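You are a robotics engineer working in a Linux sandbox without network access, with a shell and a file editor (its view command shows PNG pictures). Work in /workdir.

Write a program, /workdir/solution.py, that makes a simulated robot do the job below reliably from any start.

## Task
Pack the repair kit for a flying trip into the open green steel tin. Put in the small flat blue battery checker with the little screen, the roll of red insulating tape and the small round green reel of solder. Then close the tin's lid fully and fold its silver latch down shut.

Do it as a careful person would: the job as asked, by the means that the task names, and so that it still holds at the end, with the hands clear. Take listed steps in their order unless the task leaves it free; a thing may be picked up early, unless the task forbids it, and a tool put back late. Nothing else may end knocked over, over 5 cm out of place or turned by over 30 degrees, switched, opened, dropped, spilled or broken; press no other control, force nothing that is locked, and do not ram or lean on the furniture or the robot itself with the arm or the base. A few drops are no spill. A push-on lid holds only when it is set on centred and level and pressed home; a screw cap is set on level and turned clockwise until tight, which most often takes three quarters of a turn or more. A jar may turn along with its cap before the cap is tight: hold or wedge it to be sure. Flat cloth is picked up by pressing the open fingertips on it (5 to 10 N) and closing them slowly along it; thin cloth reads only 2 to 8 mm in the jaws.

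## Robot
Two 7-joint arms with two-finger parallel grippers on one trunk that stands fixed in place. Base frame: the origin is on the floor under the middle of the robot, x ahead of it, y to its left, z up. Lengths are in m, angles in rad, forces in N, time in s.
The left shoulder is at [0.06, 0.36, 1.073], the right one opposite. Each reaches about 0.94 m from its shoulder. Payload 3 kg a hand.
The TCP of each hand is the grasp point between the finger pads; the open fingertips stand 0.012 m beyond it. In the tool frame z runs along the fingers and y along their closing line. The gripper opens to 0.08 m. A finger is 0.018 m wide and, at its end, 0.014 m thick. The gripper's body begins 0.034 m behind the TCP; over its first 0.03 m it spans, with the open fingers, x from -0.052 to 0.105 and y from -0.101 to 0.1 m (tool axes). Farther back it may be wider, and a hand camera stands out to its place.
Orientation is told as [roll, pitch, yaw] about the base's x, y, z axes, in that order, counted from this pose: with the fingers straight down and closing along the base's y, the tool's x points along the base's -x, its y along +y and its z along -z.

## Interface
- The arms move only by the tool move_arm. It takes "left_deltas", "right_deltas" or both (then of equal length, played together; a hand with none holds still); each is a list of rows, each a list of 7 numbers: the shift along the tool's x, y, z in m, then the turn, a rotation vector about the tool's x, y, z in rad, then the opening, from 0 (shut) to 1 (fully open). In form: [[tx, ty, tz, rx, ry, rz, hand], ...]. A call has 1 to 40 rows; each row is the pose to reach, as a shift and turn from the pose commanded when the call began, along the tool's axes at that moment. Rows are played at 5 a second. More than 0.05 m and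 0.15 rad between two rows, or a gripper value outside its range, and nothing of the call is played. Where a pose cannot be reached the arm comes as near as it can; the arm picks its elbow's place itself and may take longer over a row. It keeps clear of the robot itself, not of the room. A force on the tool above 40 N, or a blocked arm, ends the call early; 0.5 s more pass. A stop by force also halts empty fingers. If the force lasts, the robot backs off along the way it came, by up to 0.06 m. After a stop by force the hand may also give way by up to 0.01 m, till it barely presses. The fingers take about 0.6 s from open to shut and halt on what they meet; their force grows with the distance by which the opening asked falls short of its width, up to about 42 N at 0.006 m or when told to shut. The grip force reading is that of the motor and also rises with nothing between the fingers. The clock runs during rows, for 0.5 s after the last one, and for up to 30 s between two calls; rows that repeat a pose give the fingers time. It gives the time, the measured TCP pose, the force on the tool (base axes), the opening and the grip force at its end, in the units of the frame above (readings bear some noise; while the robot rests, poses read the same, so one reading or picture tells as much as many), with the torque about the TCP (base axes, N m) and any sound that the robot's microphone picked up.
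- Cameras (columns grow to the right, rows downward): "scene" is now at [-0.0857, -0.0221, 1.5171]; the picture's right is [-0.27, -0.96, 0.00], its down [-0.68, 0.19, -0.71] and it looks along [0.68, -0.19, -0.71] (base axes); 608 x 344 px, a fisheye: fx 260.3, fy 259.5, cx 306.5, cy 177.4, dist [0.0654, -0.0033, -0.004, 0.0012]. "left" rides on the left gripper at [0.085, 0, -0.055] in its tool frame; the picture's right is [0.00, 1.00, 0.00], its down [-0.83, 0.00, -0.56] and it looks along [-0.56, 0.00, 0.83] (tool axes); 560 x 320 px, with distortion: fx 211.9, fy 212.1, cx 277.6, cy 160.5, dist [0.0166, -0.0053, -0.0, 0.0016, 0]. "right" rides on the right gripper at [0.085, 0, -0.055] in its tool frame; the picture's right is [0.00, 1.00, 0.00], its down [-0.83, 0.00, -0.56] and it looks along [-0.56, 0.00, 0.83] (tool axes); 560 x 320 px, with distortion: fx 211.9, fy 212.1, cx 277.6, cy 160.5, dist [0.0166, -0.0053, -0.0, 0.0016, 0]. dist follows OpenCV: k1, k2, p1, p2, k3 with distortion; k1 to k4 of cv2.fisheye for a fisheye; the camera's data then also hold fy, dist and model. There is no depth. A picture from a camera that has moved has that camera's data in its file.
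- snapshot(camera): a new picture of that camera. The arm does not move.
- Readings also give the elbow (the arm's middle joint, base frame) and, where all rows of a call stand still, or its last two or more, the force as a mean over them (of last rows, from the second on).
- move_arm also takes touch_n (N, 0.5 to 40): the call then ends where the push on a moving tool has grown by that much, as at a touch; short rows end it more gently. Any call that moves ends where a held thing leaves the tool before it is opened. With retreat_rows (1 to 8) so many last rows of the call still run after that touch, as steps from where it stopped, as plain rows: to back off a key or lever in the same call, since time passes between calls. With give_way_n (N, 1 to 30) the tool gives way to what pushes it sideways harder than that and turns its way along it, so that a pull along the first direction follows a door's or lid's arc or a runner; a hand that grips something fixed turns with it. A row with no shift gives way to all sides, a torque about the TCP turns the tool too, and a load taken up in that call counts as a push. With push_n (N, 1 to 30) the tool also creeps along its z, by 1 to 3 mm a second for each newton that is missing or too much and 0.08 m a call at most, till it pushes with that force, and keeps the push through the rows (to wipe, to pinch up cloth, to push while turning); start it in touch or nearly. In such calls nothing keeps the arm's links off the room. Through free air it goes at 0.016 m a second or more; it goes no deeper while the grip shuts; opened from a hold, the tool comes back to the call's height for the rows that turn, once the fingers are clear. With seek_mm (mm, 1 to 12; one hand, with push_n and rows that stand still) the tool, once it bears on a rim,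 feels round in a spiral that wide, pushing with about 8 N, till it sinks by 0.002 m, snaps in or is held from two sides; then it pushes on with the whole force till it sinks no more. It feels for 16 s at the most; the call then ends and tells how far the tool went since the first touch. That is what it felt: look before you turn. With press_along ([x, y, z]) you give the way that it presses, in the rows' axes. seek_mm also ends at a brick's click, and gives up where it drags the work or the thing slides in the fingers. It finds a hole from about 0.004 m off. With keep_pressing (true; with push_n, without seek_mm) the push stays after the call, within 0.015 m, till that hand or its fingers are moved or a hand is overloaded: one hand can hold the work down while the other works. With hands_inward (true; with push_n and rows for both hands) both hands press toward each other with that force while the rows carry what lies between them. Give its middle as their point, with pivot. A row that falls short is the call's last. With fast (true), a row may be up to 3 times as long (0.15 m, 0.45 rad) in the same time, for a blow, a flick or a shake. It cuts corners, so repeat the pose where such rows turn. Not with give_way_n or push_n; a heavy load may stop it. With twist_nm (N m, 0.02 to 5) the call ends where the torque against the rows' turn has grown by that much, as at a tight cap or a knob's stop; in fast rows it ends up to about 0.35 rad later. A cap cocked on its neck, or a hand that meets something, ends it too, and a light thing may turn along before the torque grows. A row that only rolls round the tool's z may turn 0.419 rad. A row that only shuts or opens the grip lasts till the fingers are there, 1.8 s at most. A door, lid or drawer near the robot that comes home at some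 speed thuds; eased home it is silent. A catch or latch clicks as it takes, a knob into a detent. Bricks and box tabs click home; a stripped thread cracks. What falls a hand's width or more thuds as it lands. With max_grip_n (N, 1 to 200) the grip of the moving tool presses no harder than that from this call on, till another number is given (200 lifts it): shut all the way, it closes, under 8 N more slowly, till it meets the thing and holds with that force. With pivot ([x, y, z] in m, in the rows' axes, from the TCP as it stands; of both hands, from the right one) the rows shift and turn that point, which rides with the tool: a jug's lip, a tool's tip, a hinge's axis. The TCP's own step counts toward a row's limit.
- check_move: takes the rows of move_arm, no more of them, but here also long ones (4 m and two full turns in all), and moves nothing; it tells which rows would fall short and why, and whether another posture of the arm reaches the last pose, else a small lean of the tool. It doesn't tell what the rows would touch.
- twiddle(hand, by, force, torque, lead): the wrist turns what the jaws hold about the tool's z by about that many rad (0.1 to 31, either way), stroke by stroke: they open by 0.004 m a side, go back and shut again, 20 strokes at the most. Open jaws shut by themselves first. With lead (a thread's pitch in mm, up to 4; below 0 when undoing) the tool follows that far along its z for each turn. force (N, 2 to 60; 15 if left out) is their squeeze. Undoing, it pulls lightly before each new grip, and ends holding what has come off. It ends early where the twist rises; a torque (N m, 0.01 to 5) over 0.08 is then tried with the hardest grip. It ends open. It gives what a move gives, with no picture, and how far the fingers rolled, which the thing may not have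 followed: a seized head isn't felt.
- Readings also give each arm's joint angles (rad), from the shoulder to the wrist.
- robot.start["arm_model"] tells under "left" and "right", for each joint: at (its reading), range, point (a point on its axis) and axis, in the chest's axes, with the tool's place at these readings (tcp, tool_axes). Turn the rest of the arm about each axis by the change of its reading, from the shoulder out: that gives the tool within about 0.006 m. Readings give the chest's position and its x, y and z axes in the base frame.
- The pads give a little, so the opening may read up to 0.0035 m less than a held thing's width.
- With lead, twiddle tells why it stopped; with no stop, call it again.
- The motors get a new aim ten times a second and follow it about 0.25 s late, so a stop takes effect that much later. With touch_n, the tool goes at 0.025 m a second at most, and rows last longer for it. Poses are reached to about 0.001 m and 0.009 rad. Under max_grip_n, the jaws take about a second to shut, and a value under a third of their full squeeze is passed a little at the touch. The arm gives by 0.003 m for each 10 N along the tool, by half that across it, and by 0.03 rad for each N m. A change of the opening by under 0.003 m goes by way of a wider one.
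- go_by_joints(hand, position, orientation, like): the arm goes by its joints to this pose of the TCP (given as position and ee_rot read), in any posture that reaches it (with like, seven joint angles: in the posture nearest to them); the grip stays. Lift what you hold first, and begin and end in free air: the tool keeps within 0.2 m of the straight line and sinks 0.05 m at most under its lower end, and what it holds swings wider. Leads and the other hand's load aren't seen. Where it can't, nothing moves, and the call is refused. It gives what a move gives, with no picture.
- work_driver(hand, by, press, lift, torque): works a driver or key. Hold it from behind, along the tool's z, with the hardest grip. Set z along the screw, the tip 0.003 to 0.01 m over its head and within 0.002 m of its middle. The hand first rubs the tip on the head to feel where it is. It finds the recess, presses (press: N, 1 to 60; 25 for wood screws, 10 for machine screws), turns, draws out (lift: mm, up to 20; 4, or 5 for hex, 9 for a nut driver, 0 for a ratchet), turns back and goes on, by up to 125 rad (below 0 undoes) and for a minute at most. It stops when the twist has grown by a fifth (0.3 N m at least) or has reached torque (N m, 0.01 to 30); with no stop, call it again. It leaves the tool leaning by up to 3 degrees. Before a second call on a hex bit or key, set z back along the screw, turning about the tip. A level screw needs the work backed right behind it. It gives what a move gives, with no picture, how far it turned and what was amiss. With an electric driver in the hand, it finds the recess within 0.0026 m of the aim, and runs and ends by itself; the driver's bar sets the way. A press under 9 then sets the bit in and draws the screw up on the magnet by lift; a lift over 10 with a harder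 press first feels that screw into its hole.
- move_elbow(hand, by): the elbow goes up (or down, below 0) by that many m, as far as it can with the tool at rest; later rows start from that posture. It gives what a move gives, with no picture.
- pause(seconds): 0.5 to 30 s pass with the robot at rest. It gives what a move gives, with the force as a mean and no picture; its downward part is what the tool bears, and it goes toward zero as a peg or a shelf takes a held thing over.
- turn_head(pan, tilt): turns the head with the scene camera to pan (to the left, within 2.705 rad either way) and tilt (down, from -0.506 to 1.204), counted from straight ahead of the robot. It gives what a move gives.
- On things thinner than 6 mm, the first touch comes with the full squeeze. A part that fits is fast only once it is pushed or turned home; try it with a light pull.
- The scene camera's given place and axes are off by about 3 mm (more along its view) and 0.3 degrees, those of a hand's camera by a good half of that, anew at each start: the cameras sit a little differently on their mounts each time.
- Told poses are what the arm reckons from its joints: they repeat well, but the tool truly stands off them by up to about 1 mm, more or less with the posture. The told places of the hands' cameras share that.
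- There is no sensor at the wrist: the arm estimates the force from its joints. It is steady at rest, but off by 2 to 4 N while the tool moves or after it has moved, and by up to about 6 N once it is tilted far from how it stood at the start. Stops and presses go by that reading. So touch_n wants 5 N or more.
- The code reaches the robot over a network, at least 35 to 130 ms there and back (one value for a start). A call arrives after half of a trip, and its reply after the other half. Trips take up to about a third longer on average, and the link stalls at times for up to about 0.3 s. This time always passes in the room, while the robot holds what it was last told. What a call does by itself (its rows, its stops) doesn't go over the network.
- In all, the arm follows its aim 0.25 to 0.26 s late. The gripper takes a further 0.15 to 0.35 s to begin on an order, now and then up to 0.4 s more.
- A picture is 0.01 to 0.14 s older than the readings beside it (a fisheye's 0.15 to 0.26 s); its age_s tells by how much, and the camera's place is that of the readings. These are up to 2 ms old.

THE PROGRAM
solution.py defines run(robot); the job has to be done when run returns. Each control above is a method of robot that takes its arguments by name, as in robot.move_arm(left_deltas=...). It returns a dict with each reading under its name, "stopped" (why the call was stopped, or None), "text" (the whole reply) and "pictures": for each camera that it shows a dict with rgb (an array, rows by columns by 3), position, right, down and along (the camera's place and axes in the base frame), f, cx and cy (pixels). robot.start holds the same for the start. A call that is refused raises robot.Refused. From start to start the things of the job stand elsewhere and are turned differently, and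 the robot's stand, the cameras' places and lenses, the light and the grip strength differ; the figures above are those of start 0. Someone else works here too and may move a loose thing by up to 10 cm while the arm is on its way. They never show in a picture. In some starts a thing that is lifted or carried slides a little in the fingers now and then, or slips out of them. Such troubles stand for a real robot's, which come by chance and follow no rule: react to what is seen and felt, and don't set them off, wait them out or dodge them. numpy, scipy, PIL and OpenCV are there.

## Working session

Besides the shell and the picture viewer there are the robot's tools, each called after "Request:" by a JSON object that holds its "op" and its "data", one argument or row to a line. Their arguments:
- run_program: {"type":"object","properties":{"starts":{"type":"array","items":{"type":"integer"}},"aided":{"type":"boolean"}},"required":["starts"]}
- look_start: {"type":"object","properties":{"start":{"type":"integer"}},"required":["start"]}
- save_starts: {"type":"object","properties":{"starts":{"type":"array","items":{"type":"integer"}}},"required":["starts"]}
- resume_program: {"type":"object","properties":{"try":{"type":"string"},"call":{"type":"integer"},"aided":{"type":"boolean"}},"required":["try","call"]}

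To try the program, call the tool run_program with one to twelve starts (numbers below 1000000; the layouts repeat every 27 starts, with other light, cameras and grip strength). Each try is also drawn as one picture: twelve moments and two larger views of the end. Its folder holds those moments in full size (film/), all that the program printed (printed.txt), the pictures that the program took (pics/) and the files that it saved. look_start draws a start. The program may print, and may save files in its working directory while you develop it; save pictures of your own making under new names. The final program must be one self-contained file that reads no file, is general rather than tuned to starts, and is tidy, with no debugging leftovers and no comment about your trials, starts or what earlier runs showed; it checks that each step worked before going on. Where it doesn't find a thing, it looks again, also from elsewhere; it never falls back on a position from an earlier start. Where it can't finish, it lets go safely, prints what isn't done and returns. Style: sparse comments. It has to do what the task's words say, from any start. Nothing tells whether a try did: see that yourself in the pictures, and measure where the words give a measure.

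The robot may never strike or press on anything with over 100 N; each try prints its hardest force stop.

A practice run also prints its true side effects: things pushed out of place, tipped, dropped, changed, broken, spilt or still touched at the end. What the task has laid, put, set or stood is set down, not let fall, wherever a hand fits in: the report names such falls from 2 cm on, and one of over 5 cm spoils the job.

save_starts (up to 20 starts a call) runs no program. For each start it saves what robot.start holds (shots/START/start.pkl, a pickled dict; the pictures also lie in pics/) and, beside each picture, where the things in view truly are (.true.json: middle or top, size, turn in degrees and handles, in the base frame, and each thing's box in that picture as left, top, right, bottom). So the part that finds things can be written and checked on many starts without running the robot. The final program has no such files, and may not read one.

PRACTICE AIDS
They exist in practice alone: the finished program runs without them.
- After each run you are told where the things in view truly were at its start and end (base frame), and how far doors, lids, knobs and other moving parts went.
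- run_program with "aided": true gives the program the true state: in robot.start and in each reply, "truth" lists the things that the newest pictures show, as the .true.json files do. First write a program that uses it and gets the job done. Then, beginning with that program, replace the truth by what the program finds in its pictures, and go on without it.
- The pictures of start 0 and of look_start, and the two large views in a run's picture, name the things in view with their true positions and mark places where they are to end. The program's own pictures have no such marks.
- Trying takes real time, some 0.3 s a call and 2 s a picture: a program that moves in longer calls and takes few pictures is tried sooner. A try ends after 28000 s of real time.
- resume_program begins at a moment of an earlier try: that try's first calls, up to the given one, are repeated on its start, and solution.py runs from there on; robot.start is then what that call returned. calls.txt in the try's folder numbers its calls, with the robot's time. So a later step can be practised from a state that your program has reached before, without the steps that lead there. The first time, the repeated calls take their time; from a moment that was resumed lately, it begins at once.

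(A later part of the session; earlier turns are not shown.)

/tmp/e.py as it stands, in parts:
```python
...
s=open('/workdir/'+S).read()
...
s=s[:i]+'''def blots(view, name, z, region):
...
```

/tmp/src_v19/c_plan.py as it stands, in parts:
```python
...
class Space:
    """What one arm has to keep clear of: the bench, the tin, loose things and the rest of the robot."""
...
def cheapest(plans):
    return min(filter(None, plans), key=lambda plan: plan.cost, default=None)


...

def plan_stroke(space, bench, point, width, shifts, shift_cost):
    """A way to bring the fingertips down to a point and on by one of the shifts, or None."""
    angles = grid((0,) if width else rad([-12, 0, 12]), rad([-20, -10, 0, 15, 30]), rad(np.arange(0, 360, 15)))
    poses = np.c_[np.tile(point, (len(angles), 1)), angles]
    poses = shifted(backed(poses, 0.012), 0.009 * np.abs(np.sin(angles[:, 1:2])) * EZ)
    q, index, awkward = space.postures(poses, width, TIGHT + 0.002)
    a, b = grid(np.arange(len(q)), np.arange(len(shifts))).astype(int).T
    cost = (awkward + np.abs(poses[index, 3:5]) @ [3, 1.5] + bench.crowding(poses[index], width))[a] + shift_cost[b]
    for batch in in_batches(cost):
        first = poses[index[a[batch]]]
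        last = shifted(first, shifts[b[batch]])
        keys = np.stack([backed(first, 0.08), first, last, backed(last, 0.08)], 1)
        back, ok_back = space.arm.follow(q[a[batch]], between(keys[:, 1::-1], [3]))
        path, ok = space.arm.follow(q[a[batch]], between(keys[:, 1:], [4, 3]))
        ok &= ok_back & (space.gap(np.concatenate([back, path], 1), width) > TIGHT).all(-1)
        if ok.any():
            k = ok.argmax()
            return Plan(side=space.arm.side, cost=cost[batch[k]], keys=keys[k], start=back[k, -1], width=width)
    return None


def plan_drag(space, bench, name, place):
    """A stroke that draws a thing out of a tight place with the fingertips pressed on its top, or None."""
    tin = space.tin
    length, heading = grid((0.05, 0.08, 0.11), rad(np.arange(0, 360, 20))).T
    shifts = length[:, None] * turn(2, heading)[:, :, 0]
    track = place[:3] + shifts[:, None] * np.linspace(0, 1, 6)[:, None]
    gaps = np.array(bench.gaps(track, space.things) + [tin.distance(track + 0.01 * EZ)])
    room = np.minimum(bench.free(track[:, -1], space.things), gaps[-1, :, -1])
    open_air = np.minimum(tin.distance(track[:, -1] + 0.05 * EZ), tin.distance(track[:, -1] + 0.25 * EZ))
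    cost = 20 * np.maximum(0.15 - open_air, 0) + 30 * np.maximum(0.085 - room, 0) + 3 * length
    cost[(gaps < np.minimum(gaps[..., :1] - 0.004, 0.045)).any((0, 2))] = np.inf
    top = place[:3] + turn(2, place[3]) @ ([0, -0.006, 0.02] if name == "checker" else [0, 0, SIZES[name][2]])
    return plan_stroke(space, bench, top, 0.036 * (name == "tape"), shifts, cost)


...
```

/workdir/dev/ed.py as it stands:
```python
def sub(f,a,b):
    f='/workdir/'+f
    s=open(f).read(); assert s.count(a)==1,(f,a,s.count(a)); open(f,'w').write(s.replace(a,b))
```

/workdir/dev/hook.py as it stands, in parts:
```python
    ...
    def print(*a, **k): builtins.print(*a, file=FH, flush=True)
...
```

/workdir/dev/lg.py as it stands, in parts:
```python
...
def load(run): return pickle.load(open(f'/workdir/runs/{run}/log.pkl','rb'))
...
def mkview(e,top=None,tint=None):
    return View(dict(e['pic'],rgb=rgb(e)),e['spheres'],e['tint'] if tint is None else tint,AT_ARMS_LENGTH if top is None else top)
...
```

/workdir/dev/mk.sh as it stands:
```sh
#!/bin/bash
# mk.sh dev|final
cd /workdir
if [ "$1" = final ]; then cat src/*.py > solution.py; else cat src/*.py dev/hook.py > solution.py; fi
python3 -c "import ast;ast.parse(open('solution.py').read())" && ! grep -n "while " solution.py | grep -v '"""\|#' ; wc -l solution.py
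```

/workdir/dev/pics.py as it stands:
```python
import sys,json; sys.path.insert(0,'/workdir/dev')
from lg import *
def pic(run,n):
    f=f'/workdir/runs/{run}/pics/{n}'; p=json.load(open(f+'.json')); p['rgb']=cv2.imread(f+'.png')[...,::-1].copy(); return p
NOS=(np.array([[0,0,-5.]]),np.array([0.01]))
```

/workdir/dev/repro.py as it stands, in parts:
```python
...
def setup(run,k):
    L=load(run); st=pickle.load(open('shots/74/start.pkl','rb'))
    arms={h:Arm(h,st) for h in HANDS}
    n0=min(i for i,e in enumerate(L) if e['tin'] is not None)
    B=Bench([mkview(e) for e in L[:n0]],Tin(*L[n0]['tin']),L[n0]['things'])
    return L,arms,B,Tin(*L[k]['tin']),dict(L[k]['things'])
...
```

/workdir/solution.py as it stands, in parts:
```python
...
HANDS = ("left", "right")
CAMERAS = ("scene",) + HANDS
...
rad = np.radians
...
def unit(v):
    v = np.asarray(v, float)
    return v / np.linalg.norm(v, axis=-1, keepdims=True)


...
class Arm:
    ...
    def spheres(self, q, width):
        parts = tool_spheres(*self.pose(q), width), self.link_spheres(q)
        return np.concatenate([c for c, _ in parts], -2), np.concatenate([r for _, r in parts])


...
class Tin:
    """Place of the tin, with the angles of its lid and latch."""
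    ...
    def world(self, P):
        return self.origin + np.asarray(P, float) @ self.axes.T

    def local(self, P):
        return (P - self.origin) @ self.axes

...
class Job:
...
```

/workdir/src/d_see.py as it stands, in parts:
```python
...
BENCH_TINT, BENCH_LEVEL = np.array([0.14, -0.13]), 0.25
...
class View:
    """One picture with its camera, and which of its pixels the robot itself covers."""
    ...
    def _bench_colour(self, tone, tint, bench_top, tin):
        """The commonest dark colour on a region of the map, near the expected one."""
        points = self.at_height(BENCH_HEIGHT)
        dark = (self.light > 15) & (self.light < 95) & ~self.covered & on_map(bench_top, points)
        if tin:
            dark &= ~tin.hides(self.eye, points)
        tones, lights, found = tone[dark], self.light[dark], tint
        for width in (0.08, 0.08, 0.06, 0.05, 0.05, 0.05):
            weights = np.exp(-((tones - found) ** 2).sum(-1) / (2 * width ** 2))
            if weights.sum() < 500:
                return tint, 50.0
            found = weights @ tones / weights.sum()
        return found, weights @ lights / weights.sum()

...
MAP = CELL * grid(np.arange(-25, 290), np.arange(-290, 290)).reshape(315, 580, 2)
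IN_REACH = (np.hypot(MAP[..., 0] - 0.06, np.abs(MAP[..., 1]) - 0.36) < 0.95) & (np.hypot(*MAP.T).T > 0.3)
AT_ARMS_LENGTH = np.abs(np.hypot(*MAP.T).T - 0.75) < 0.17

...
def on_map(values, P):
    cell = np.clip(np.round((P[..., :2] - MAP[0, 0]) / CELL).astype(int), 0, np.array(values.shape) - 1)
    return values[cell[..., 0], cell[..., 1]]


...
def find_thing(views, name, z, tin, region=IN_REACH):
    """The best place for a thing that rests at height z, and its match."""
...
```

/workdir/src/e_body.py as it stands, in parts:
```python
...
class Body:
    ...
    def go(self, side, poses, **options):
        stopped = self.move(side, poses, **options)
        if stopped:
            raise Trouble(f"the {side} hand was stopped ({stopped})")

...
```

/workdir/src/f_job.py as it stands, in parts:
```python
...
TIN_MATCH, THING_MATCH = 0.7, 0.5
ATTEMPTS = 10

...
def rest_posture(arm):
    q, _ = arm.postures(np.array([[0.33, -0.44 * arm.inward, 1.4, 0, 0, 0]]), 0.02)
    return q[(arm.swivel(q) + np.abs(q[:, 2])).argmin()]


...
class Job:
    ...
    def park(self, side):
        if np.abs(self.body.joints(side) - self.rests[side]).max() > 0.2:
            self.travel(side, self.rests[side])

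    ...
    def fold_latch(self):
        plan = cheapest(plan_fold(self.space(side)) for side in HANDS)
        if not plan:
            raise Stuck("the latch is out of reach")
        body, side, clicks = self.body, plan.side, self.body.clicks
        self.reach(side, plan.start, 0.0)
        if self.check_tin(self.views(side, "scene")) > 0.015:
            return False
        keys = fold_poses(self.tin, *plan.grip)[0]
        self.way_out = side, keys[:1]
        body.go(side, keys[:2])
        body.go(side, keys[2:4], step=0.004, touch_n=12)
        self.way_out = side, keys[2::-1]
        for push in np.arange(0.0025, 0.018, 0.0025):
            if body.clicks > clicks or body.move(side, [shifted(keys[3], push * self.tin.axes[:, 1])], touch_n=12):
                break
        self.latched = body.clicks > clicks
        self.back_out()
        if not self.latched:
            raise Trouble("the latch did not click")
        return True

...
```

View /tmp/s.png

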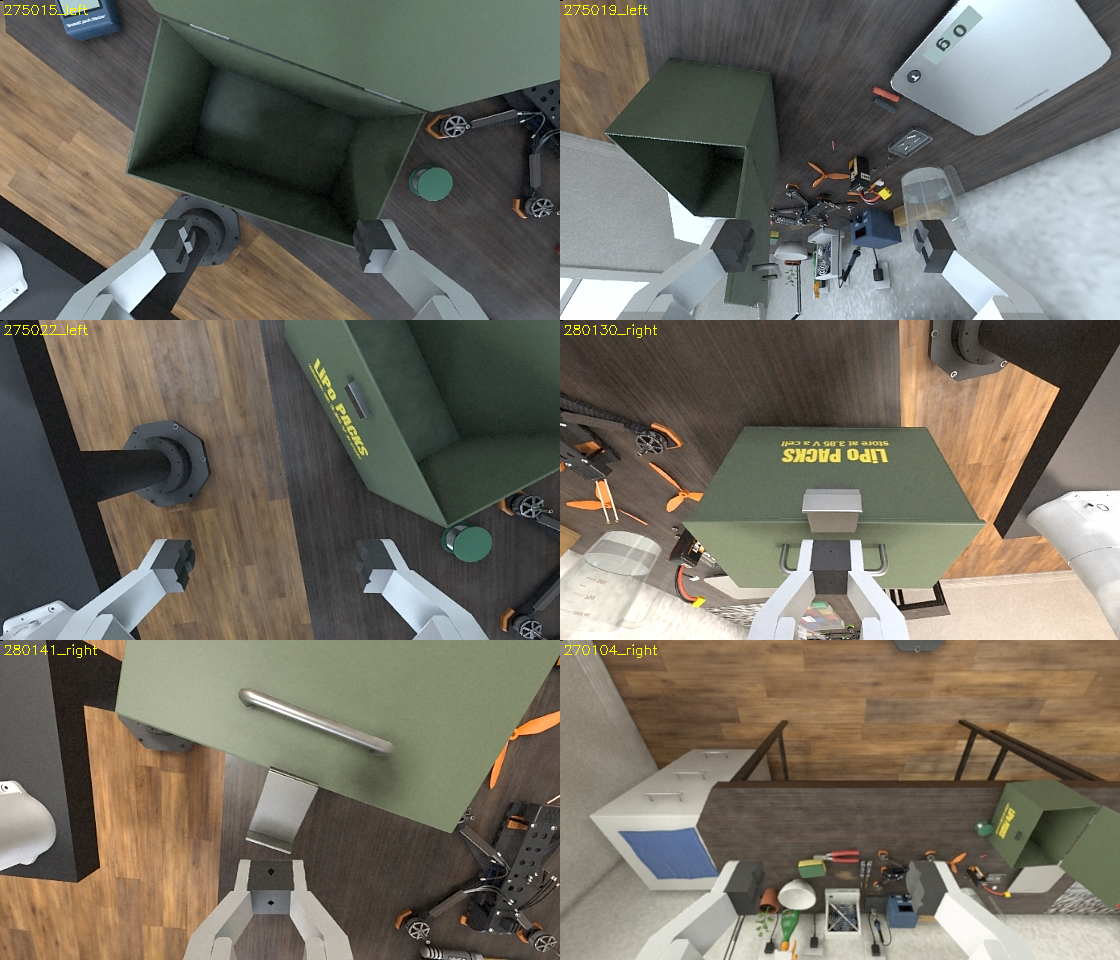

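```bash
cd /workdir; cp -r src /tmp/src_v20; cp solution.py /tmp/solution_v20.py; python3 - <<'E'
exec(open('dev/ed.py').read())
sub('src/d_see.py','''        """The commonest dark colour on a region of the map, near the expected one."""
''','''        """The commonest dark colour on a region of the map: the expected one in a warmer or cooler light."""
''')
sub('src/d_see.py','''        tones, lights, found = tone[dark], self.light[dark], tint
        for width in (0.08, 0.08, 0.06, 0.05, 0.05, 0.05):
''','''        tones, lights = tone[dark], self.light[dark]
        casts = tint + np.linspace(-1, 1, 17)[:, None] * [1, -1] * (0.05 if tin else 0.22)
        found = max(casts, key=lambda cast: np.exp(-((tones - cast) ** 2).sum(-1) / (2 * 0.06 ** 2)).sum())
        for width in (0.07, 0.06, 0.05, 0.05, 0.05):
''')
sub('src/d_see.py','AT_ARMS_LENGTH = np.abs(np.hypot(*MAP.T).T - 0.75) < 0.17','AHEAD = (np.abs(MAP - [0.76, -0.05]) < [0.13, 0.42]).all(-1)')
sub('src/e_body.py','AT_ARMS_LENGTH','AHEAD')
sub('src/f_job.py','body.go(side, keys[:2])\n','body.go(side, keys[:2], step=0.005, touch_n=12)\n')
sub('src/f_job.py','ATTEMPTS = 10','ATTEMPTS = 8')
sub('src/c_plan.py','''def plan_stroke(space, bench, point, width, shifts, shift_cost):''','''def plan_stroke(space, bench, point, width, shifts, shift_cost):''')
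sub('src/c_plan.py','rad([-20, -10, 0, 15, 30]), rad(np.arange(0, 360, 15)))','rad([-30, -20, -10, 0, 15, 30]), rad(np.arange(0, 360, 15)))')
sub('src/c_plan.py','''    return plan_stroke(space, bench, top, 0.036 * (name == "tape"), shifts, cost)
''','''    outward = tin.axes @ unit(tin.local(top) * [1, 1, 0] - np.clip(tin.local(top), -INNER, INNER))
    strokes = (plan_stroke(space, bench, top + aside * outward, 0.036 * (name == "tape"), shifts, cost)
               for aside in (0, 0.007, 0.014))
    return next(filter(None, strokes), None)
''')
sub('src/c_plan.py','''    outward = tin.axes @ unit(tin.local(top) * [1, 1, 0] - np.clip(tin.local(top), -INNER, INNER))
''','''    outward = unit(top - tin.world(np.clip(tin.local(top), (-0.09, -0.045, -1), (0.09, 0.045, 1))))
''')
E
sed -i 's/AT_ARMS_LENGTH/AHEAD/g' dev/*.py
cat > dev/tint2.py <<'E'
import sys,re; sys.path.insert(0,'/workdir/dev')
from pics import *
arms=None
r='026_start275'; tin=Tin(0.752,0.038,0.9,5.075)
L=load('025_start248')
V=[View(pic(r,n),L[k]['spheres'],BENCH_TINT,AHEAD) for k,n in enumerate(('000_scene','000_right','000_left','003_left','004_right','007_scene'))]
print([v.tint for v in V]); print(find_thing(V,'checker',0.9,tin),flush=True)
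for run in sorted(glob.glob('runs/02[45]_*'))+['runs/020_start74']:
    L=load(run[5:]); old=[np.array(m.split(),float) for m in re.findall(r'view#\d+ \w+ tint=\[(.*)\]',open(run+'/dev.log').read())][:6]
    T=dict.fromkeys(CAMERAS,BENCH_TINT); out=[]
    for e,o in zip(L[:6],old):
        v=mkview(e,tint=T[e['cam']]); T[e['cam']]=v.tint; d=np.abs(v.tint-o).max(); out.append(f'{d:.2f}' if d<0.035 else f'{o}->{v.tint.round(2)}')
    print(run[5:],*out,flush=True)
E
cat > dev/drag2.py <<'E'
import sys; sys.path.insert(0,'/workdir/dev')
from repro import *
for run in sys.argv[1:]:
    L,arms,B,tin,things=setup(run,6); park={h:rest_posture(arms[h]) for h in HANDS}
    sp=[Space(arms[h],tin,{},arms[o].spheres(park[o],0.08)) for h,o in zip(HANDS,HANDS[::-1])]
    for name,r in (('reel',0.024),('tape',0.031)):
        out=[]
        for x,y in ((0.057,-0.065-r),(-0.05,-0.065-r),(0.11+r,0),(-0.11-r,0)):
            t0=time.time(); place=np.r_[tin.world([x,y,0]),0]
            if on_map(B.inside,place)<0.02: out.append('off'); continue
            d=cheapest(plan_drag(s,B,name,place) for s in sp)
            out.append(f"{d.side[0]} {np.degrees(d.keys[1,3:5]).round()} {tin.local(d.keys[2,:3])[:2].round(2)} {time.time()-t0:.0f}s" if d else 'NONE')
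        print(run,name,' | '.join(out),flush=True)
E
export OMP_NUM_THREADS=1; (timeout 100 python3 dev/tint2.py > /tmp/t1.txt 2>&1 &  timeout 100 python3 dev/drag2.py 025_start243 025_start248 025_start264 025_start252 > /tmp/t2.txt 2>&1; wait); cat /tmp/t1.txt /tmp/t2.txt
```

```text
[array([ 0.099, -0.042]), array([ 0.096, -0.06 ]), array([0.021, 0.013]), array([0.03 , 0.007]), array([ 0.096, -0.06 ]), array([ 0.105, -0.041])]
(array([0.737, 0.338, 0.9  , 5.637]), np.float64(0.9306449307957537))
024_start246 0.01 0.01 0.01 0.01 0.00 0.01
024_start250 0.01 0.01 0.00 0.01 0.00 0.02
024_start251 0.01 0.00 0.01 0.01 0.00 0.02
024_start254 0.01 0.01 0.01 0.01 0.00 0.01
024_start255 0.01 0.01 0.01 0.01 0.01 0.02
024_start260 0.01 0.00 0.01 0.00 0.01 0.01
024_start262 0.02 0.01 0.01 0.01 0.00 0.02
024_start263 0.01 0.00 0.00 0.01 0.00 0.02
024_start264 0.01 0.01 0.00 0.00 0.00 0.03
024_start265 0.01 0.01 0.00 0.01 0.01 0.00
024_start267 0.02 0.00 0.00 0.01 0.00 0.01
024_start269 0.00 0.00 0.01 0.01 0.00 0.02
025_start234 0.02 0.00 0.00 0.00 0.00 0.01
025_start239 0.01 0.01 0.01 0.00 0.01 0.02
025_start243 0.02 0.00 0.01 0.00 0.00 0.03
025_start244 0.01 0.01 0.01 0.01 0.01 0.01
025_start247 0.01 0.01 0.00 0.00 0.01 0.01
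025_start248 0.03 0.00 0.00 0.00 0.01 0.03
025_start251 0.01 0.00 0.01 0.01 0.00 0.02
025_start252 0.02 0.00 0.01 0.00 0.00 0.01
025_start257 0.01 0.01 0.01 0.00 0.00 0.01
025_start260 0.01 0.00 0.01 0.00 0.01 0.01
025_start263 0.01 0.00 0.00 0.01 0.00 0.02
025_start264 0.01 0.01 0.00 0.01 0.01 0.02
020_start74 [ 0.17 -0.21]->[ 0.02 -0.03] [ 0.2  -0.22]->[ 0.06 -0.04] 0.03 [ 0.24 -0.3 ]->[ 0.06 -0.04] 0.03 [ 0.18 -0.22]->[ 0.02 -0.03]
025_start243 reel r [  0. -30.] [ 0.06 -0.2 ] 0s | r [  0. -30.] [-0.01 -0.2 ] 0s | NONE | off
025_start243 tape r [  0. -30.] [ 0.03 -0.21] 0s | r [  0. -30.] [-0.  -0.2] 0s | NONE | off
025_start248 reel r [  0. -30.] [ 0.17 -0.12] 0s | r [  0. -30.] [ 0.06 -0.12] 0s | r [  0. -30.] [ 0.23 -0.06] 0s | l [  0. -30.] [-0.23  0.06] 0s
025_start248 tape r [  0. -30.] [ 0.17 -0.12] 0s | r [  0. -30.] [ 0.06 -0.12] 0s | r [  0. -30.] [ 0.25 -0.02] 0s | l [  0. -30.] [-0.24  0.06] 0s
025_start264 reel r [  0. -30.] [ 0.16 -0.12] 0s | off | r [  0. -30.] [ 0.25 -0.02] 0s | l [  0. -30.] [-0.23  0.06] 0s
025_start264 tape r [  0. -30.] [ 0.17 -0.12] 0s | off | r [  0. -30.] [ 0.25 -0.02] 0s | l [  0. -30.] [-0.24  0.06] 1s
025_start252 reel r [  0. -30.] [ 0.02 -0.2 ] 0s | r [  0. -30.] [-0.02 -0.2 ] 0s | NONE | r [  0. -30.] [-0.14  0.11] 0s
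025_start252 tape r [  0. -30.] [ 0.02 -0.2 ] 0s | r [  0. -30.] [-0.02 -0.21] 0s | NONE | l [  0. -30.] [-0.14  0.11] 0s
```

```bash
cd /workdir; awk 'length>120' src/*.py; dev/mk.sh final; grep -n "outward" -B2 -A3 solution.py | head -30; python3 -c "import solution"
```

```text
466:            while chain[-1] != 1:
1878 solution.py
691-    cost[(gaps < np.minimum(gaps[..., :1] - 0.004, 0.045)).any((0, 2))] = np.inf
692-    top = place[:3] + turn(2, place[3]) @ ([0, -0.006, 0.02] if name == "checker" else [0, 0, SIZES[name][2]])
693:    outward = unit(top - tin.world(np.clip(tin.local(top), (-0.09, -0.045, -1), (0.09, 0.045, 1))))
694:    strokes = (plan_stroke(space, bench, top + aside * outward, 0.036 * (name == "tape"), shifts, cost)
695-               for aside in (0, 0.007, 0.014))
696-    return next(filter(None, strokes), None)
697-
```

Request:
{"op": "run_program", "data": {
  "starts": [270,275,280,282,283,284,285,286,287,288,289,290]
}}

```text
start 270: the program ran to its end; ended at 190 s after 99 calls; force stops 0; side effects: none; picture: runs/027_start270/film.png
truly, at the start (base frame, m): pack checker middle [0.683, 0.366, 0.913], turned -125.0 degrees; steel battery tin middle [0.66, 0.138, 0.967], turned 6.0 degrees; insulating tape middle [0.638, -0.229, 0.909], turned -160.0 degrees; solder reel middle [0.786, -0.368, 0.911], turned -122.0 degrees; battery tin lid middle [0.652, 0.217, 1.104], turned to 98.0 degrees (shut 0.0, open 98.0); battery tin latch middle [0.649, 0.24, 1.191], turned to 100.0 degrees (shut 0.0, open 100.0)
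truly, at the end (base frame, m): steel battery tin middle [0.662, 0.138, 0.967], turned 6.0 degrees; battery tin lid middle [0.662, 0.139, 1.038], turned to -0.0 degrees (shut 0.0, open 98.0); battery tin latch middle [0.669, 0.069, 1.011], turned to 0.1 degrees (shut 0.0, open 100.0)
truly, parts that move: battery tin lid turns from 0 (shut) to 98 (open) degrees: 98 at the start, -0 to 98 on the way, -0 at the end; battery tin latch turns from 0 (shut) to 100 (open) degrees: 100 at the start, 0.1 to 100 on the way, 0.1 at the end; case clip turns from 0 (shut) to 90 (open) degrees: -0 at the start, -0 to -0 on the way, -0 at the end; kitchen scale tare button slides from 0 (shut) to 2 (open) mm: -0 at the start, -0 to -0 on the way, -0 at the end; heat-shrink case lid turns from 0 (shut) to 100 (open) degrees: -0 at the start, -0 to -0 on the way, -0 at the end; second drone motor turns from 0 (shut) to 360 (open) degrees: -0 at the start, -0 to -0 on the way, -0 at the end; second drone motor turns from 0 (shut) to 360 (open) degrees: -0 at the start, -0 to -0 on the way, -0 at the end; second drone motor turns from 0 (shut) to 360 (open) degrees: -0 at the start, -0 to -0 on the way, -0 at the end
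The kit is packed and the tin is latched.

start 275: the program ran to its end; ended at 203 s after 108 calls; force stops 0; side effects: pack checker was let fall 2 cm into its place; picture: runs/027_start275/film.png
truly, at the start (base frame, m): pack checker middle [0.732, 0.336, 0.913], turned -37.0 degrees; steel battery tin middle [0.749, 0.037, 0.967], turned -69.0 degrees; insulating tape middle [0.721, -0.441, 0.909], turned -39.0 degrees; solder reel middle [0.845, -0.176, 0.911], turned 113.0 degrees; battery tin lid middle [0.824, 0.065, 1.104], turned to 98.0 degrees (shut 0.0, open 98.0); battery tin latch middle [0.845, 0.074, 1.191], turned to 100.0 degrees (shut 0.0, open 100.0)
truly, at the end (base frame, m): steel battery tin middle [0.748, 0.037, 0.967], turned -69.0 degrees; battery tin lid middle [0.749, 0.037, 1.038], turned to -0.0 degrees (shut 0.0, open 98.0); battery tin latch middle [0.684, 0.012, 1.011], turned to -0.0 degrees (shut 0.0, open 100.0)
truly, parts that move: battery tin lid turns from 0 (shut) to 98 (open) degrees: 98 at the start, -0 to 98 on the way, -0 at the end; battery tin latch turns from 0 (shut) to 100 (open) degrees: 100 at the start, -0 to 100 on the way, -0 at the end; case clip turns from 0 (shut) to 90 (open) degrees: -0 at the start, -0 to -0 on the way, -0 at the end; kitchen scale tare button slides from 0 (shut) to 2 (open) mm: -0 at the start, -0 to -0 on the way, -0 at the end; key ring turns from -5 (shut) to 150 (open) degrees: -0.5 at the start, -0.5 to -0.5 on the way, -0.5 at the end; second drone motor turns from 0 (shut) to 360 (open) degrees: -0 at the start, -0 to -0 on the way, -0 at the end; second drone motor turns from 0 (shut) to 360 (open) degrees: -0 at the start, -0 to -0 on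 the way, -0 at the end; second drone motor turns from 0 (shut) to 360 (open) degrees: -0 at the start, -0 to -0 on the way, -0 at the end
Trouble: the right hand was stopped (stopped in row 6 (right hand): the held thing left the tool; the commanded pose is now the measured one).
The kit is packed and the tin is latched.

start 280: the program ran to its end; ended at 184 s after 92 calls; force stops 0; side effects: none; picture: runs/027_start280/film.png
truly, at the start (base frame, m): pack checker middle [0.583, 0.175, 0.913], turned 116.0 degrees; steel battery tin middle [0.615, -0.09, 0.967], turned -12.0 degrees; insulating tape middle [0.705, -0.245, 0.909], turned -2.0 degrees; solder reel middle [0.605, -0.418, 0.911], turned -69.0 degrees; battery tin lid middle [0.633, -0.012, 1.104], turned to 98.0 degrees (shut 0.0, open 98.0); battery tin latch middle [0.637, 0.01, 1.191], turned to 100.0 degrees (shut 0.0, open 100.0)
truly, at the end (base frame, m): pack checker middle [0.618, -0.094, 0.917], turned 167.0 degrees; steel battery tin middle [0.616, -0.09, 0.967], turned -13.0 degrees; solder reel middle [0.617, -0.096, 0.959], turned -24.0 degrees; battery tin lid middle [0.616, -0.089, 1.038], turned to -0.0 degrees (shut 0.0, open 98.0); battery tin latch middle [0.6, -0.157, 1.011], turned to 0.1 degrees (shut 0.0, open 100.0)
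truly, parts that move: battery tin lid turns from 0 (shut) to 98 (open) degrees: 98 at the start, -0 to 98 on the way, -0 at the end; battery tin latch turns from 0 (shut) to 100 (open) degrees: 100 at the start, 0.1 to 100 on the way, 0.1 at the end; kitchen scale tare button slides from 0 (shut) to 2 (open) mm: -0 at the start, -0 to -0 on the way, -0 at the end; second drone motor turns from 0 (shut) to 360 (open) degrees: -0 at the start, -0 to -0 on the way, -0 at the end; second drone motor turns from 0 (shut) to 360 (open) degrees: -0 at the start, -0 to -0 on the way, -0 at the end; second drone motor turns from 0 (shut) to 360 (open) degrees: -0 at the start, -0 to -0 on the way, -0 at the end; second drone motor turns from 0 (shut) to 360 (open) degrees: -0 at the start, -0 to -0 on the way, -0 at the end; soldering station heat knob turns from 0 (shut) to 270 (open) degrees: 0 at the start, 0 to 0 on the way, 0 at the end
The kit is packed and the tin is latched.

start 282: the program ran to its end; ended at 214 s after 103 calls; force stops 0; side effects: none; picture: runs/027_start282/film.png
truly, at the start (base frame, m): pack checker middle [0.616, 0.32, 0.913], turned 102.0 degrees; steel battery tin middle [0.616, 0.074, 0.967], turned -135.0 degrees; insulating tape middle [0.737, -0.444, 0.909], turned -177.0 degrees; solder reel middle [0.728, -0.319, 0.911], turned 65.0 degrees; battery tin lid middle [0.673, 0.018, 1.104], turned to 98.0 degrees (shut 0.0, open 98.0); battery tin latch middle [0.689, 0.002, 1.191], turned to 100.0 degrees (shut 0.0, open 100.0)
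truly, at the end (base frame, m): steel battery tin middle [0.613, 0.073, 0.967], turned -134.0 degrees; battery tin lid middle [0.614, 0.073, 1.038], turned to -0.0 degrees (shut 0.0, open 98.0); battery tin latch middle [0.563, 0.121, 1.011], turned to 0.1 degrees (shut 0.0, open 100.0)
truly, parts that move: battery tin lid turns from 0 (shut) to 98 (open) degrees: 98 at the start, -0 to 98 on the way, -0 at the end; battery tin latch turns from 0 (shut) to 100 (open) degrees: 100 at the start, 0.1 to 100 on the way, 0.1 at the end; case clip turns from 0 (shut) to 90 (open) degrees: -0 at the start, -0 to -0 on the way, -0 at the end; second drone motor turns from 0 (shut) to 360 (open) degrees: -0 at the start, -0 to -0 on the way, -0 at the end; kitchen scale tare button slides from 0 (shut) to 2 (open) mm: -0 at the start, -0 to -0 on the way, -0 at the end; second drone motor turns from 0 (shut) to 360 (open) degrees: -0 at the start, -0 to -0 on the way, -0 at the end; second drone motor turns from 0 (shut) to 360 (open) degrees: -0 at the start, -0 to -0 on the way, -0 at the end; second drone motor turns from 0 (shut) to 360 (open) degrees: -0 at the start, -0 to -0 on the way, -0 at the end
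The kit is packed and the tin is latched.

start 283: the program ran to its end; ended at 200 s after 103 calls; force stops 0; side effects: pack checker was let fall 2 cm into its place; picture: runs/027_start283/film.png
truly, at the start (base frame, m): pack checker middle [0.724, 0.337, 0.913], turned 80.0 degrees; steel battery tin middle [0.715, 0.022, 0.967], turned -139.0 degrees; insulating tape middle [0.68, -0.476, 0.909], turned -90.0 degrees; solder reel middle [0.706, -0.397, 0.911], turned -104.0 degrees; battery tin lid middle [0.767, -0.038, 1.104], turned to 98.0 degrees (shut 0.0, open 98.0); battery tin latch middle [0.782, -0.055, 1.191], turned to 100.0 degrees (shut 0.0, open 100.0)
truly, at the end (base frame, m): steel battery tin middle [0.712, 0.023, 0.967], turned -138.0 degrees; battery tin lid middle [0.713, 0.022, 1.038], turned to -0.0 degrees (shut 0.0, open 98.0); battery tin latch middle [0.666, 0.075, 1.011], turned to 0.1 degrees (shut 0.0, open 100.0)
truly, parts that move: battery tin lid turns from 0 (shut) to 98 (open) degrees: 98 at the start, -0 to 98 on the way, -0 at the end; battery tin latch turns from 0 (shut) to 100 (open) degrees: 100 at the start, 0.1 to 100 on the way, 0.1 at the end; case clip turns from 0 (shut) to 90 (open) degrees: -0 at the start, -0 to -0 on the way, -0 at the end; key ring turns from -5 (shut) to 150 (open) degrees: -0.5 at the start, -0.5 to -0.5 on the way, -0.5 at the end; heat-shrink case lid turns from 0 (shut) to 100 (open) degrees: -0 at the start, -0 to -0 on the way, -0 at the end; second drone motor turns from 0 (shut) to 360 (open) degrees: -0 at the start, -0 to -0 on the way, -0 at the end; kitchen scale tare button slides from 0 (shut) to 2 (open) mm: -0 at the start, -0 to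 -0 on the way, -0 at the end; second drone motor turns from 0 (shut) to 360 (open) degrees: -0 at the start, -0 to -0 on the way, -0 at the end
The kit is packed and the tin is latched.

start 284: the program ran to its end; ended at 206 s after 103 calls; force stops 0; side effects: none; picture: runs/027_start284/film.png
truly, at the start (base frame, m): pack checker middle [0.648, 0.197, 0.913], turned -119.0 degrees; steel battery tin middle [0.663, -0.085, 0.967], turned -66.0 degrees; insulating tape middle [0.665, -0.446, 0.909], turned -68.0 degrees; solder reel middle [0.762, -0.379, 0.911], turned 43.0 degrees; battery tin lid middle [0.736, -0.053, 1.104], turned to 98.0 degrees (shut 0.0, open 98.0); battery tin latch middle [0.757, -0.044, 1.191], turned to 100.0 degrees (shut 0.0, open 100.0)
truly, at the end (base frame, m): steel battery tin middle [0.662, -0.085, 0.967], turned -66.0 degrees; battery tin lid middle [0.663, -0.085, 1.038], turned to -0.0 degrees (shut 0.0, open 98.0); battery tin latch middle [0.6, -0.114, 1.011], turned to 0.1 degrees (shut 0.0, open 100.0)
truly, parts that move: battery tin lid turns from 0 (shut) to 98 (open) degrees: 98 at the start, -0 to 98 on the way, -0 at the end; battery tin latch turns from 0 (shut) to 100 (open) degrees: 100 at the start, 0.1 to 100 on the way, 0.1 at the end; second drone motor turns from 0 (shut) to 360 (open) degrees: -0 at the start, -0 to -0 on the way, -0 at the end; case clip turns from 0 (shut) to 90 (open) degrees: -0 at the start, -0 to -0 on the way, -0 at the end; kitchen scale tare button slides from 0 (shut) to 2 (open) mm: -0 at the start, -0 to -0 on the way, -0 at the end; second drone motor turns from 0 (shut) to 360 (open) degrees: -0 at the start, -0 to -0 on the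 way, -0 at the end; second drone motor turns from 0 (shut) to 360 (open) degrees: -0 at the start, -0 to -0 on the way, -0 at the end; second drone motor turns from 0 (shut) to 360 (open) degrees: -0 at the start, -0 to -0 on the way, -0 at the end
The kit is packed and the tin is latched.

start 285: the program ran to its end; ended at 186 s after 95 calls; force stops 0; side effects: none; picture: runs/027_start285/film.png
truly, at the start (base frame, m): pack checker middle [0.687, 0.398, 0.913], turned 36.0 degrees; steel battery tin middle [0.653, -0.029, 0.967], turned -74.0 degrees; insulating tape middle [0.701, -0.303, 0.909], turned -18.0 degrees; solder reel middle [0.789, -0.36, 0.911], turned -31.0 degrees; battery tin lid middle [0.73, -0.007, 1.104], turned to 98.0 degrees (shut 0.0, open 98.0); battery tin latch middle [0.752, -0.001, 1.191], turned to 100.0 degrees (shut 0.0, open 100.0)
truly, at the end (base frame, m): steel battery tin middle [0.651, -0.026, 0.967], turned -74.0 degrees; battery tin lid middle [0.652, -0.026, 1.038], turned to -0.0 degrees (shut 0.0, open 98.0); battery tin latch middle [0.584, -0.045, 1.011], turned to 0.1 degrees (shut 0.0, open 100.0)
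truly, parts that move: battery tin lid turns from 0 (shut) to 98 (open) degrees: 98 at the start, -0 to 98 on the way, -0 at the end; battery tin latch turns from 0 (shut) to 100 (open) degrees: 100 at the start, 0.1 to 100 on the way, 0.1 at the end; case clip turns from 0 (shut) to 90 (open) degrees: -0 at the start, -0 to -0 on the way, -0 at the end; key ring turns from -5 (shut) to 150 (open) degrees: -0.5 at the start, -0.5 to -0.5 on the way, -0.5 at the end; second drone motor turns from 0 (shut) to 360 (open) degrees: -0 at the start, -0 to -0 on the way, -0 at the end; second drone motor turns from 0 (shut) to 360 (open) degrees: -0 at the start, -0 to -0 on the way, -0 at the end; second drone motor turns from 0 (shut) to 360 (open) degrees: -0 at the start, -0 to -0 on the way, -0 at the end; second drone motor turns from 0 (shut) to 360 (open) degrees: -0 at the start, -0 to -0 on the way, -0 at the end
The kit is packed and the tin is latched.

start 286: the program ran to its end; ended at 254 s after 137 calls; force stops 0; side effects: none; picture: runs/027_start286/film.png
truly, at the start (base frame, m): pack checker middle [0.63, 0.272, 0.913], turned -154.0 degrees; steel battery tin middle [0.683, -0.12, 0.967], turned -164.0 degrees; insulating tape middle [0.758, -0.369, 0.909], turned -97.0 degrees; solder reel middle [0.722, -0.275, 0.911], turned 134.0 degrees; battery tin lid middle [0.706, -0.197, 1.104], turned to 98.0 degrees (shut 0.0, open 98.0); battery tin latch middle [0.712, -0.218, 1.191], turned to 100.0 degrees (shut 0.0, open 100.0)
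truly, at the end (base frame, m): steel battery tin middle [0.684, -0.12, 0.967], turned -163.0 degrees; battery tin lid middle [0.684, -0.121, 1.038], turned to -0.0 degrees (shut 0.0, open 98.0); battery tin latch middle [0.664, -0.054, 1.011], turned to 0.1 degrees (shut 0.0, open 100.0)
truly, parts that move: battery tin lid turns from 0 (shut) to 98 (open) degrees: 98 at the start, -0 to 98 on the way, -0 at the end; battery tin latch turns from 0 (shut) to 100 (open) degrees: 100 at the start, 0.1 to 100 on the way, 0.1 at the end; case clip turns from 0 (shut) to 90 (open) degrees: -0 at the start, -0 to -0 on the way, -0 at the end; second drone motor turns from 0 (shut) to 360 (open) degrees: -0 at the start, -0 to -0 on the way, -0 at the end; kitchen scale tare button slides from 0 (shut) to 2 (open) mm: -0 at the start, -0 to -0 on the way, -0 at the end; second drone motor turns from 0 (shut) to 360 (open) degrees: -0 at the start, -0 to -0 on the way, -0 at the end; second drone motor turns from 0 (shut) to 360 (open) degrees: -0 at the start, -0 to -0 on the way, -0 at the end; second drone motor turns from 0 (shut) to 360 (open) degrees: -0 at the start, -0 to -0 on the way, -0 at the end
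Trouble: the right hand was stopped (stopped in row 6 (right hand): the held thing left the tool; the commanded pose is now the measured one).
Trouble: the right hand was stopped (stopped in row 6 (right hand): the held thing left the tool; the commanded pose is now the measured one).
The kit is packed and the tin is latched.

start 287: the program ran to its end; ended at 247 s after 113 calls; force stops 0; side effects: insulating tape was let fall 3 cm into its place; picture: runs/027_start287/film.png
truly, at the start (base frame, m): pack checker middle [0.624, 0.367, 0.913], turned 94.0 degrees; steel battery tin middle [0.632, 0.113, 0.967], turned 87.0 degrees; insulating tape middle [0.764, -0.322, 0.909], turned 90.0 degrees; solder reel middle [0.772, -0.113, 0.911], turned -107.0 degrees; battery tin lid middle [0.552, 0.116, 1.104], turned to 98.0 degrees (shut 0.0, open 98.0); battery tin latch middle [0.53, 0.118, 1.191], turned to 100.0 degrees (shut 0.0, open 100.0)
truly, at the end (base frame, m): steel battery tin middle [0.632, 0.112, 0.967], turned 88.0 degrees; battery tin lid middle [0.631, 0.112, 1.038], turned to -0.0 degrees (shut 0.0, open 98.0); battery tin latch middle [0.701, 0.109, 1.011], turned to 0.1 degrees (shut 0.0, open 100.0)
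truly, parts that move: battery tin lid turns from 0 (shut) to 98 (open) degrees: 98 at the start, -0 to 98 on the way, -0 at the end; battery tin latch turns from 0 (shut) to 100 (open) degrees: 100 at the start, 0.1 to 100 on the way, 0.1 at the end; case clip turns from 0 (shut) to 90 (open) degrees: -0 at the start, -0 to -0 on the way, -0 at the end; key ring turns from -5 (shut) to 150 (open) degrees: -0.5 at the start, -0.5 to -0.5 on the way, -0.5 at the end; second drone motor turns from 0 (shut) to 360 (open) degrees: -0 at the start, -0 to -0 on the way, -0 at the end; second drone motor turns from 0 (shut) to 360 (open) degrees: -0 at the start, -0 to -0 on the way, -0 at the end; second drone motor turns from 0 (shut) to 360 (open) degrees: -0 at the start, -0 to -0 on the way, -0 at the end; second drone motor turns from 0 (shut) to 360 (open) degrees: -0 at the start, -0 to -0 on the way, -0 at the end
The kit is packed and the tin is latched.

start 288: the program ran to its end; ended at 204 s after 98 calls; force stops 0; side effects: pack checker was let fall 2 cm into its place; picture: runs/027_start288/film.png
truly, at the start (base frame, m): pack checker middle [0.678, 0.369, 0.913], turned -44.0 degrees; steel battery tin middle [0.724, 0.051, 0.967], turned -19.0 degrees; insulating tape middle [0.745, -0.418, 0.909], turned -158.0 degrees; solder reel middle [0.781, -0.174, 0.911], turned 8.0 degrees; battery tin lid middle [0.749, 0.127, 1.104], turned to 98.0 degrees (shut 0.0, open 98.0); battery tin latch middle [0.757, 0.148, 1.191], turned to 100.0 degrees (shut 0.0, open 100.0)
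truly, at the end (base frame, m): steel battery tin middle [0.724, 0.051, 0.967], turned -18.0 degrees; battery tin lid middle [0.725, 0.052, 1.038], turned to -0.0 degrees (shut 0.0, open 98.0); battery tin latch middle [0.703, -0.014, 1.011], turned to 0.1 degrees (shut 0.0, open 100.0)
truly, parts that move: battery tin lid turns from 0 (shut) to 98 (open) degrees: 98 at the start, -0 to 98 on the way, -0 at the end; battery tin latch turns from 0 (shut) to 100 (open) degrees: 100 at the start, 0.1 to 100 on the way, 0.1 at the end; case clip turns from 0 (shut) to 90 (open) degrees: -0 at the start, -0 to -0 on the way, -0 at the end; key ring turns from -5 (shut) to 150 (open) degrees: -0.5 at the start, -0.5 to -0.5 on the way, -0.5 at the end; kitchen scale tare button slides from 0 (shut) to 2 (open) mm: -0 at the start, -0 to -0 on the way, -0 at the end; second drone motor turns from 0 (shut) to 360 (open) degrees: -0 at the start, -0 to -0 on the way, -0 at the end; second drone motor turns from 0 (shut) to 360 (open) degrees: -0 at the start, -0 to -0 on the way, -0 at the end; second drone motor turns from 0 (shut) to 360 (open) degrees: -0 at the start, -0 to -0 on the way, -0 at the end
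The kit is packed and the tin is latched.

start 289: the program ran to its end; ended at 218 s after 106 calls; force stops 0; side effects: none; picture: runs/027_start289/film.png
truly, at the start (base frame, m): pack checker middle [0.667, 0.264, 0.913], turned -63.0 degrees; steel battery tin middle [0.631, 0.027, 0.967], turned 25.0 degrees; insulating tape middle [0.692, -0.472, 0.909], turned 35.0 degrees; solder reel middle [0.713, -0.252, 0.911], turned -68.0 degrees; battery tin lid middle [0.598, 0.1, 1.104], turned to 98.0 degrees (shut 0.0, open 98.0); battery tin latch middle [0.588, 0.12, 1.191], turned to 100.0 degrees (shut 0.0, open 100.0)
truly, at the end (base frame, m): steel battery tin middle [0.631, 0.028, 0.967], turned 24.0 degrees; battery tin lid middle [0.631, 0.029, 1.038], turned to -0.0 degrees (shut 0.0, open 98.0); battery tin latch middle [0.659, -0.035, 1.011], turned to 0.1 degrees (shut 0.0, open 100.0)
truly, parts that move: battery tin lid turns from 0 (shut) to 98 (open) degrees: 98 at the start, -0 to 98 on the way, -0 at the end; battery tin latch turns from 0 (shut) to 100 (open) degrees: 100 at the start, 0.1 to 100 on the way, 0.1 at the end; case clip turns from 0 (shut) to 90 (open) degrees: -0 at the start, -0 to -0 on the way, -0 at the end; kitchen scale tare button slides from 0 (shut) to 2 (open) mm: -0 at the start, -0 to -0 on the way, -0 at the end; key ring turns from -5 (shut) to 150 (open) degrees: -0.5 at the start, -0.5 to -0.5 on the way, -0.5 at the end; heat-shrink case lid turns from 0 (shut) to 100 (open) degrees: -0 at the start, -0 to -0 on the way, -0 at the end; toadstool garden turns from 0 (shut) to 360 (open) degrees: -0 at the start, -0 to -0 on the way, -0 at the end; second drone motor turns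 from 0 (shut) to 360 (open) degrees: -0 at the start, -0 to -0 on the way, -0 at the end
Trouble: the left arm was stopped (stopped in row 16 (left hand): the held thing left the tool; the commanded pose is now the measured one).
The kit is packed and the tin is latched.

start 290: the program ran to its end; ended at 259 s after 127 calls; force stops 0; side effects: insulating tape was let fall 3 cm into its place; picture: runs/027_start290/film.png
truly, at the start (base frame, m): pack checker middle [0.734, 0.376, 0.913], turned -177.0 degrees; steel battery tin middle [0.703, 0.019, 0.967], turned 128.0 degrees; insulating tape middle [0.675, -0.242, 0.909], turned -71.0 degrees; solder reel middle [0.738, -0.341, 0.911], turned -27.0 degrees; battery tin lid middle [0.64, -0.03, 1.104], turned to 98.0 degrees (shut 0.0, open 98.0); battery tin latch middle [0.622, -0.044, 1.191], turned to 100.0 degrees (shut 0.0, open 100.0)
truly, at the end (base frame, m): steel battery tin middle [0.707, 0.018, 0.967], turned 126.0 degrees; battery tin lid middle [0.706, 0.017, 1.038], turned to -0.0 degrees (shut 0.0, open 98.0); battery tin latch middle [0.763, 0.059, 1.011], turned to 0.1 degrees (shut 0.0, open 100.0)
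truly, parts that move: battery tin lid turns from 0 (shut) to 98 (open) degrees: 98 at the start, -0 to 98 on the way, -0 at the end; battery tin latch turns from 0 (shut) to 100 (open) degrees: 100 at the start, 0.1 to 100 on the way, 0.1 at the end; case clip turns from 0 (shut) to 90 (open) degrees: -0 at the start, -0 to -0 on the way, -0 at the end; kitchen scale tare button slides from 0 (shut) to 2 (open) mm: -0 at the start, -0 to -0 on the way, -0 at the end; second drone motor turns from 0 (shut) to 360 (open) degrees: -0 at the start, -0 to -0 on the way, -0 at the end; second drone motor turns from 0 (shut) to 360 (open) degrees: -0 at the start, -0 to -0 on the way, -0 at the end; second drone motor turns from 0 (shut) to 360 (open) degrees: -0 at the start, -0 to -0 on the way, -0 at the end; second drone motor turns from 0 (shut) to 360 (open) degrees: -0 at the start, -0 to -0 on the way, -0 at the end
Trouble: the checker slipped out over the tin.
The kit is packed and the tin is latched.
```

```bash
cd /workdir; cp solution.py /tmp/solution_v21.py; cp -r src /tmp/src_v21; dev/mk.sh dev >/dev/null; cat >> solution.py <<'E'
_i0 = Job.__init__
def _i(self, robot):
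    _i0(self, robot); self.packed += ['checker', 'tape']; self.pile = np.array([0, -0.012, 0.048])
Job.__init__ = _i
E
tail -3 runs/026_start270/calls.txt; cat > dev/intin.py <<'E'
import sys,glob,cv2,json,numpy as np,os
ims=[]
for r in sorted(glob.glob(f'/workdir/runs/{sys.argv[1]}_*')):
    f=sorted(glob.glob(r+'/pics/*.png')); sc=[i for i,x in enumerate(f) if 'scene' in x]
    k=sc[-3]-2
    for j in (k,):
        i=(255*(cv2.imread(f[j])/255)**0.6).astype(np.uint8); i=cv2.resize(i,(392,224)); cv2.putText(i,r[-3:]+' '+os.path.basename(f[j]),(3,14),0,0.45,(0,255,255),1); ims.append(i)
while len(ims)%3: ims.append(0*ims[0])
cv2.imwrite('/tmp/s.png',np.vstack([np.hstack(ims[i:i+3]) for i in range(0,len(ims),3)]))
E
python3 dev/intin.py 027
```

```text
82 155.7 s snapshot
83 155.8 s snapshot
84 155.9 s snapshot
```

View /tmp/s.png

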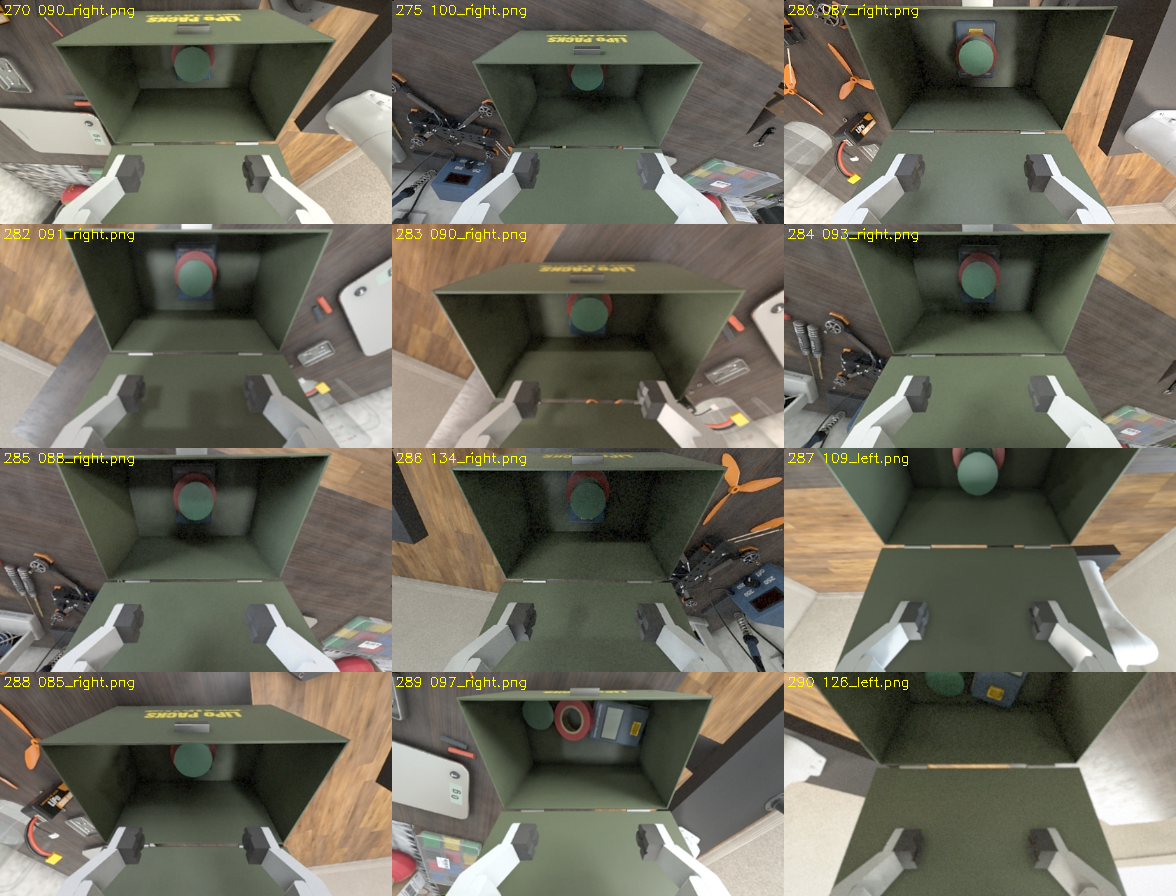

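Request:
{"op": "resume_program", "data": {
  "try": "026_start270",
  "call": 84
}}

```text
start 270: the program ran to its end; ended at 293 s after 74 calls; force stops 0; side effects: none; picture: runs/028_start270/film.png
truly, at the start (base frame, m): pack checker middle [0.683, 0.366, 0.913], turned -125.0 degrees; steel battery tin middle [0.66, 0.138, 0.967], turned 6.0 degrees; insulating tape middle [0.638, -0.229, 0.909], turned -160.0 degrees; solder reel middle [0.786, -0.368, 0.911], turned -122.0 degrees; battery tin lid middle [0.652, 0.217, 1.104], turned to 98.0 degrees (shut 0.0, open 98.0); battery tin latch middle [0.649, 0.24, 1.191], turned to 100.0 degrees (shut 0.0, open 100.0)
truly, at the end (base frame, m): steel battery tin middle [0.663, 0.138, 0.967], turned 5.0 degrees; battery tin lid middle [0.663, 0.139, 1.038], turned to -0.0 degrees (shut 0.0, open 98.0); battery tin latch middle [0.669, 0.069, 1.011], turned to 0.1 degrees (shut 0.0, open 100.0)
truly, parts that move: battery tin lid turns from 0 (shut) to 98 (open) degrees: 98 at the start, -0 to 98 on the way, -0 at the end; battery tin latch turns from 0 (shut) to 100 (open) degrees: 100 at the start, 0.1 to 100 on the way, 0.1 at the end; kitchen scale tare button slides from 0 (shut) to 2 (open) mm: -0 at the start, -0 to -0 on the way, -0 at the end; case clip turns from 0 (shut) to 90 (open) degrees: -0 at the start, -0 to -0 on the way, -0 at the end; second drone motor turns from 0 (shut) to 360 (open) degrees: -0 at the start, -0 to -0 on the way, -0 at the end; second drone motor turns from 0 (shut) to 360 (open) degrees: -0 at the start, -0 to -0 on the way, -0 at the end; second drone motor turns from 0 (shut) to 360 (open) degrees: -0 at the start, -0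 to -0 on the way, -0 at the end; second drone motor turns from 0 (shut) to 360 (open) degrees: -0 at the start, -0 to -0 on the way, -0 at the end
Trouble: the right hand was stopped (the arm fell short).
The kit is packed and the tin is latched.
```

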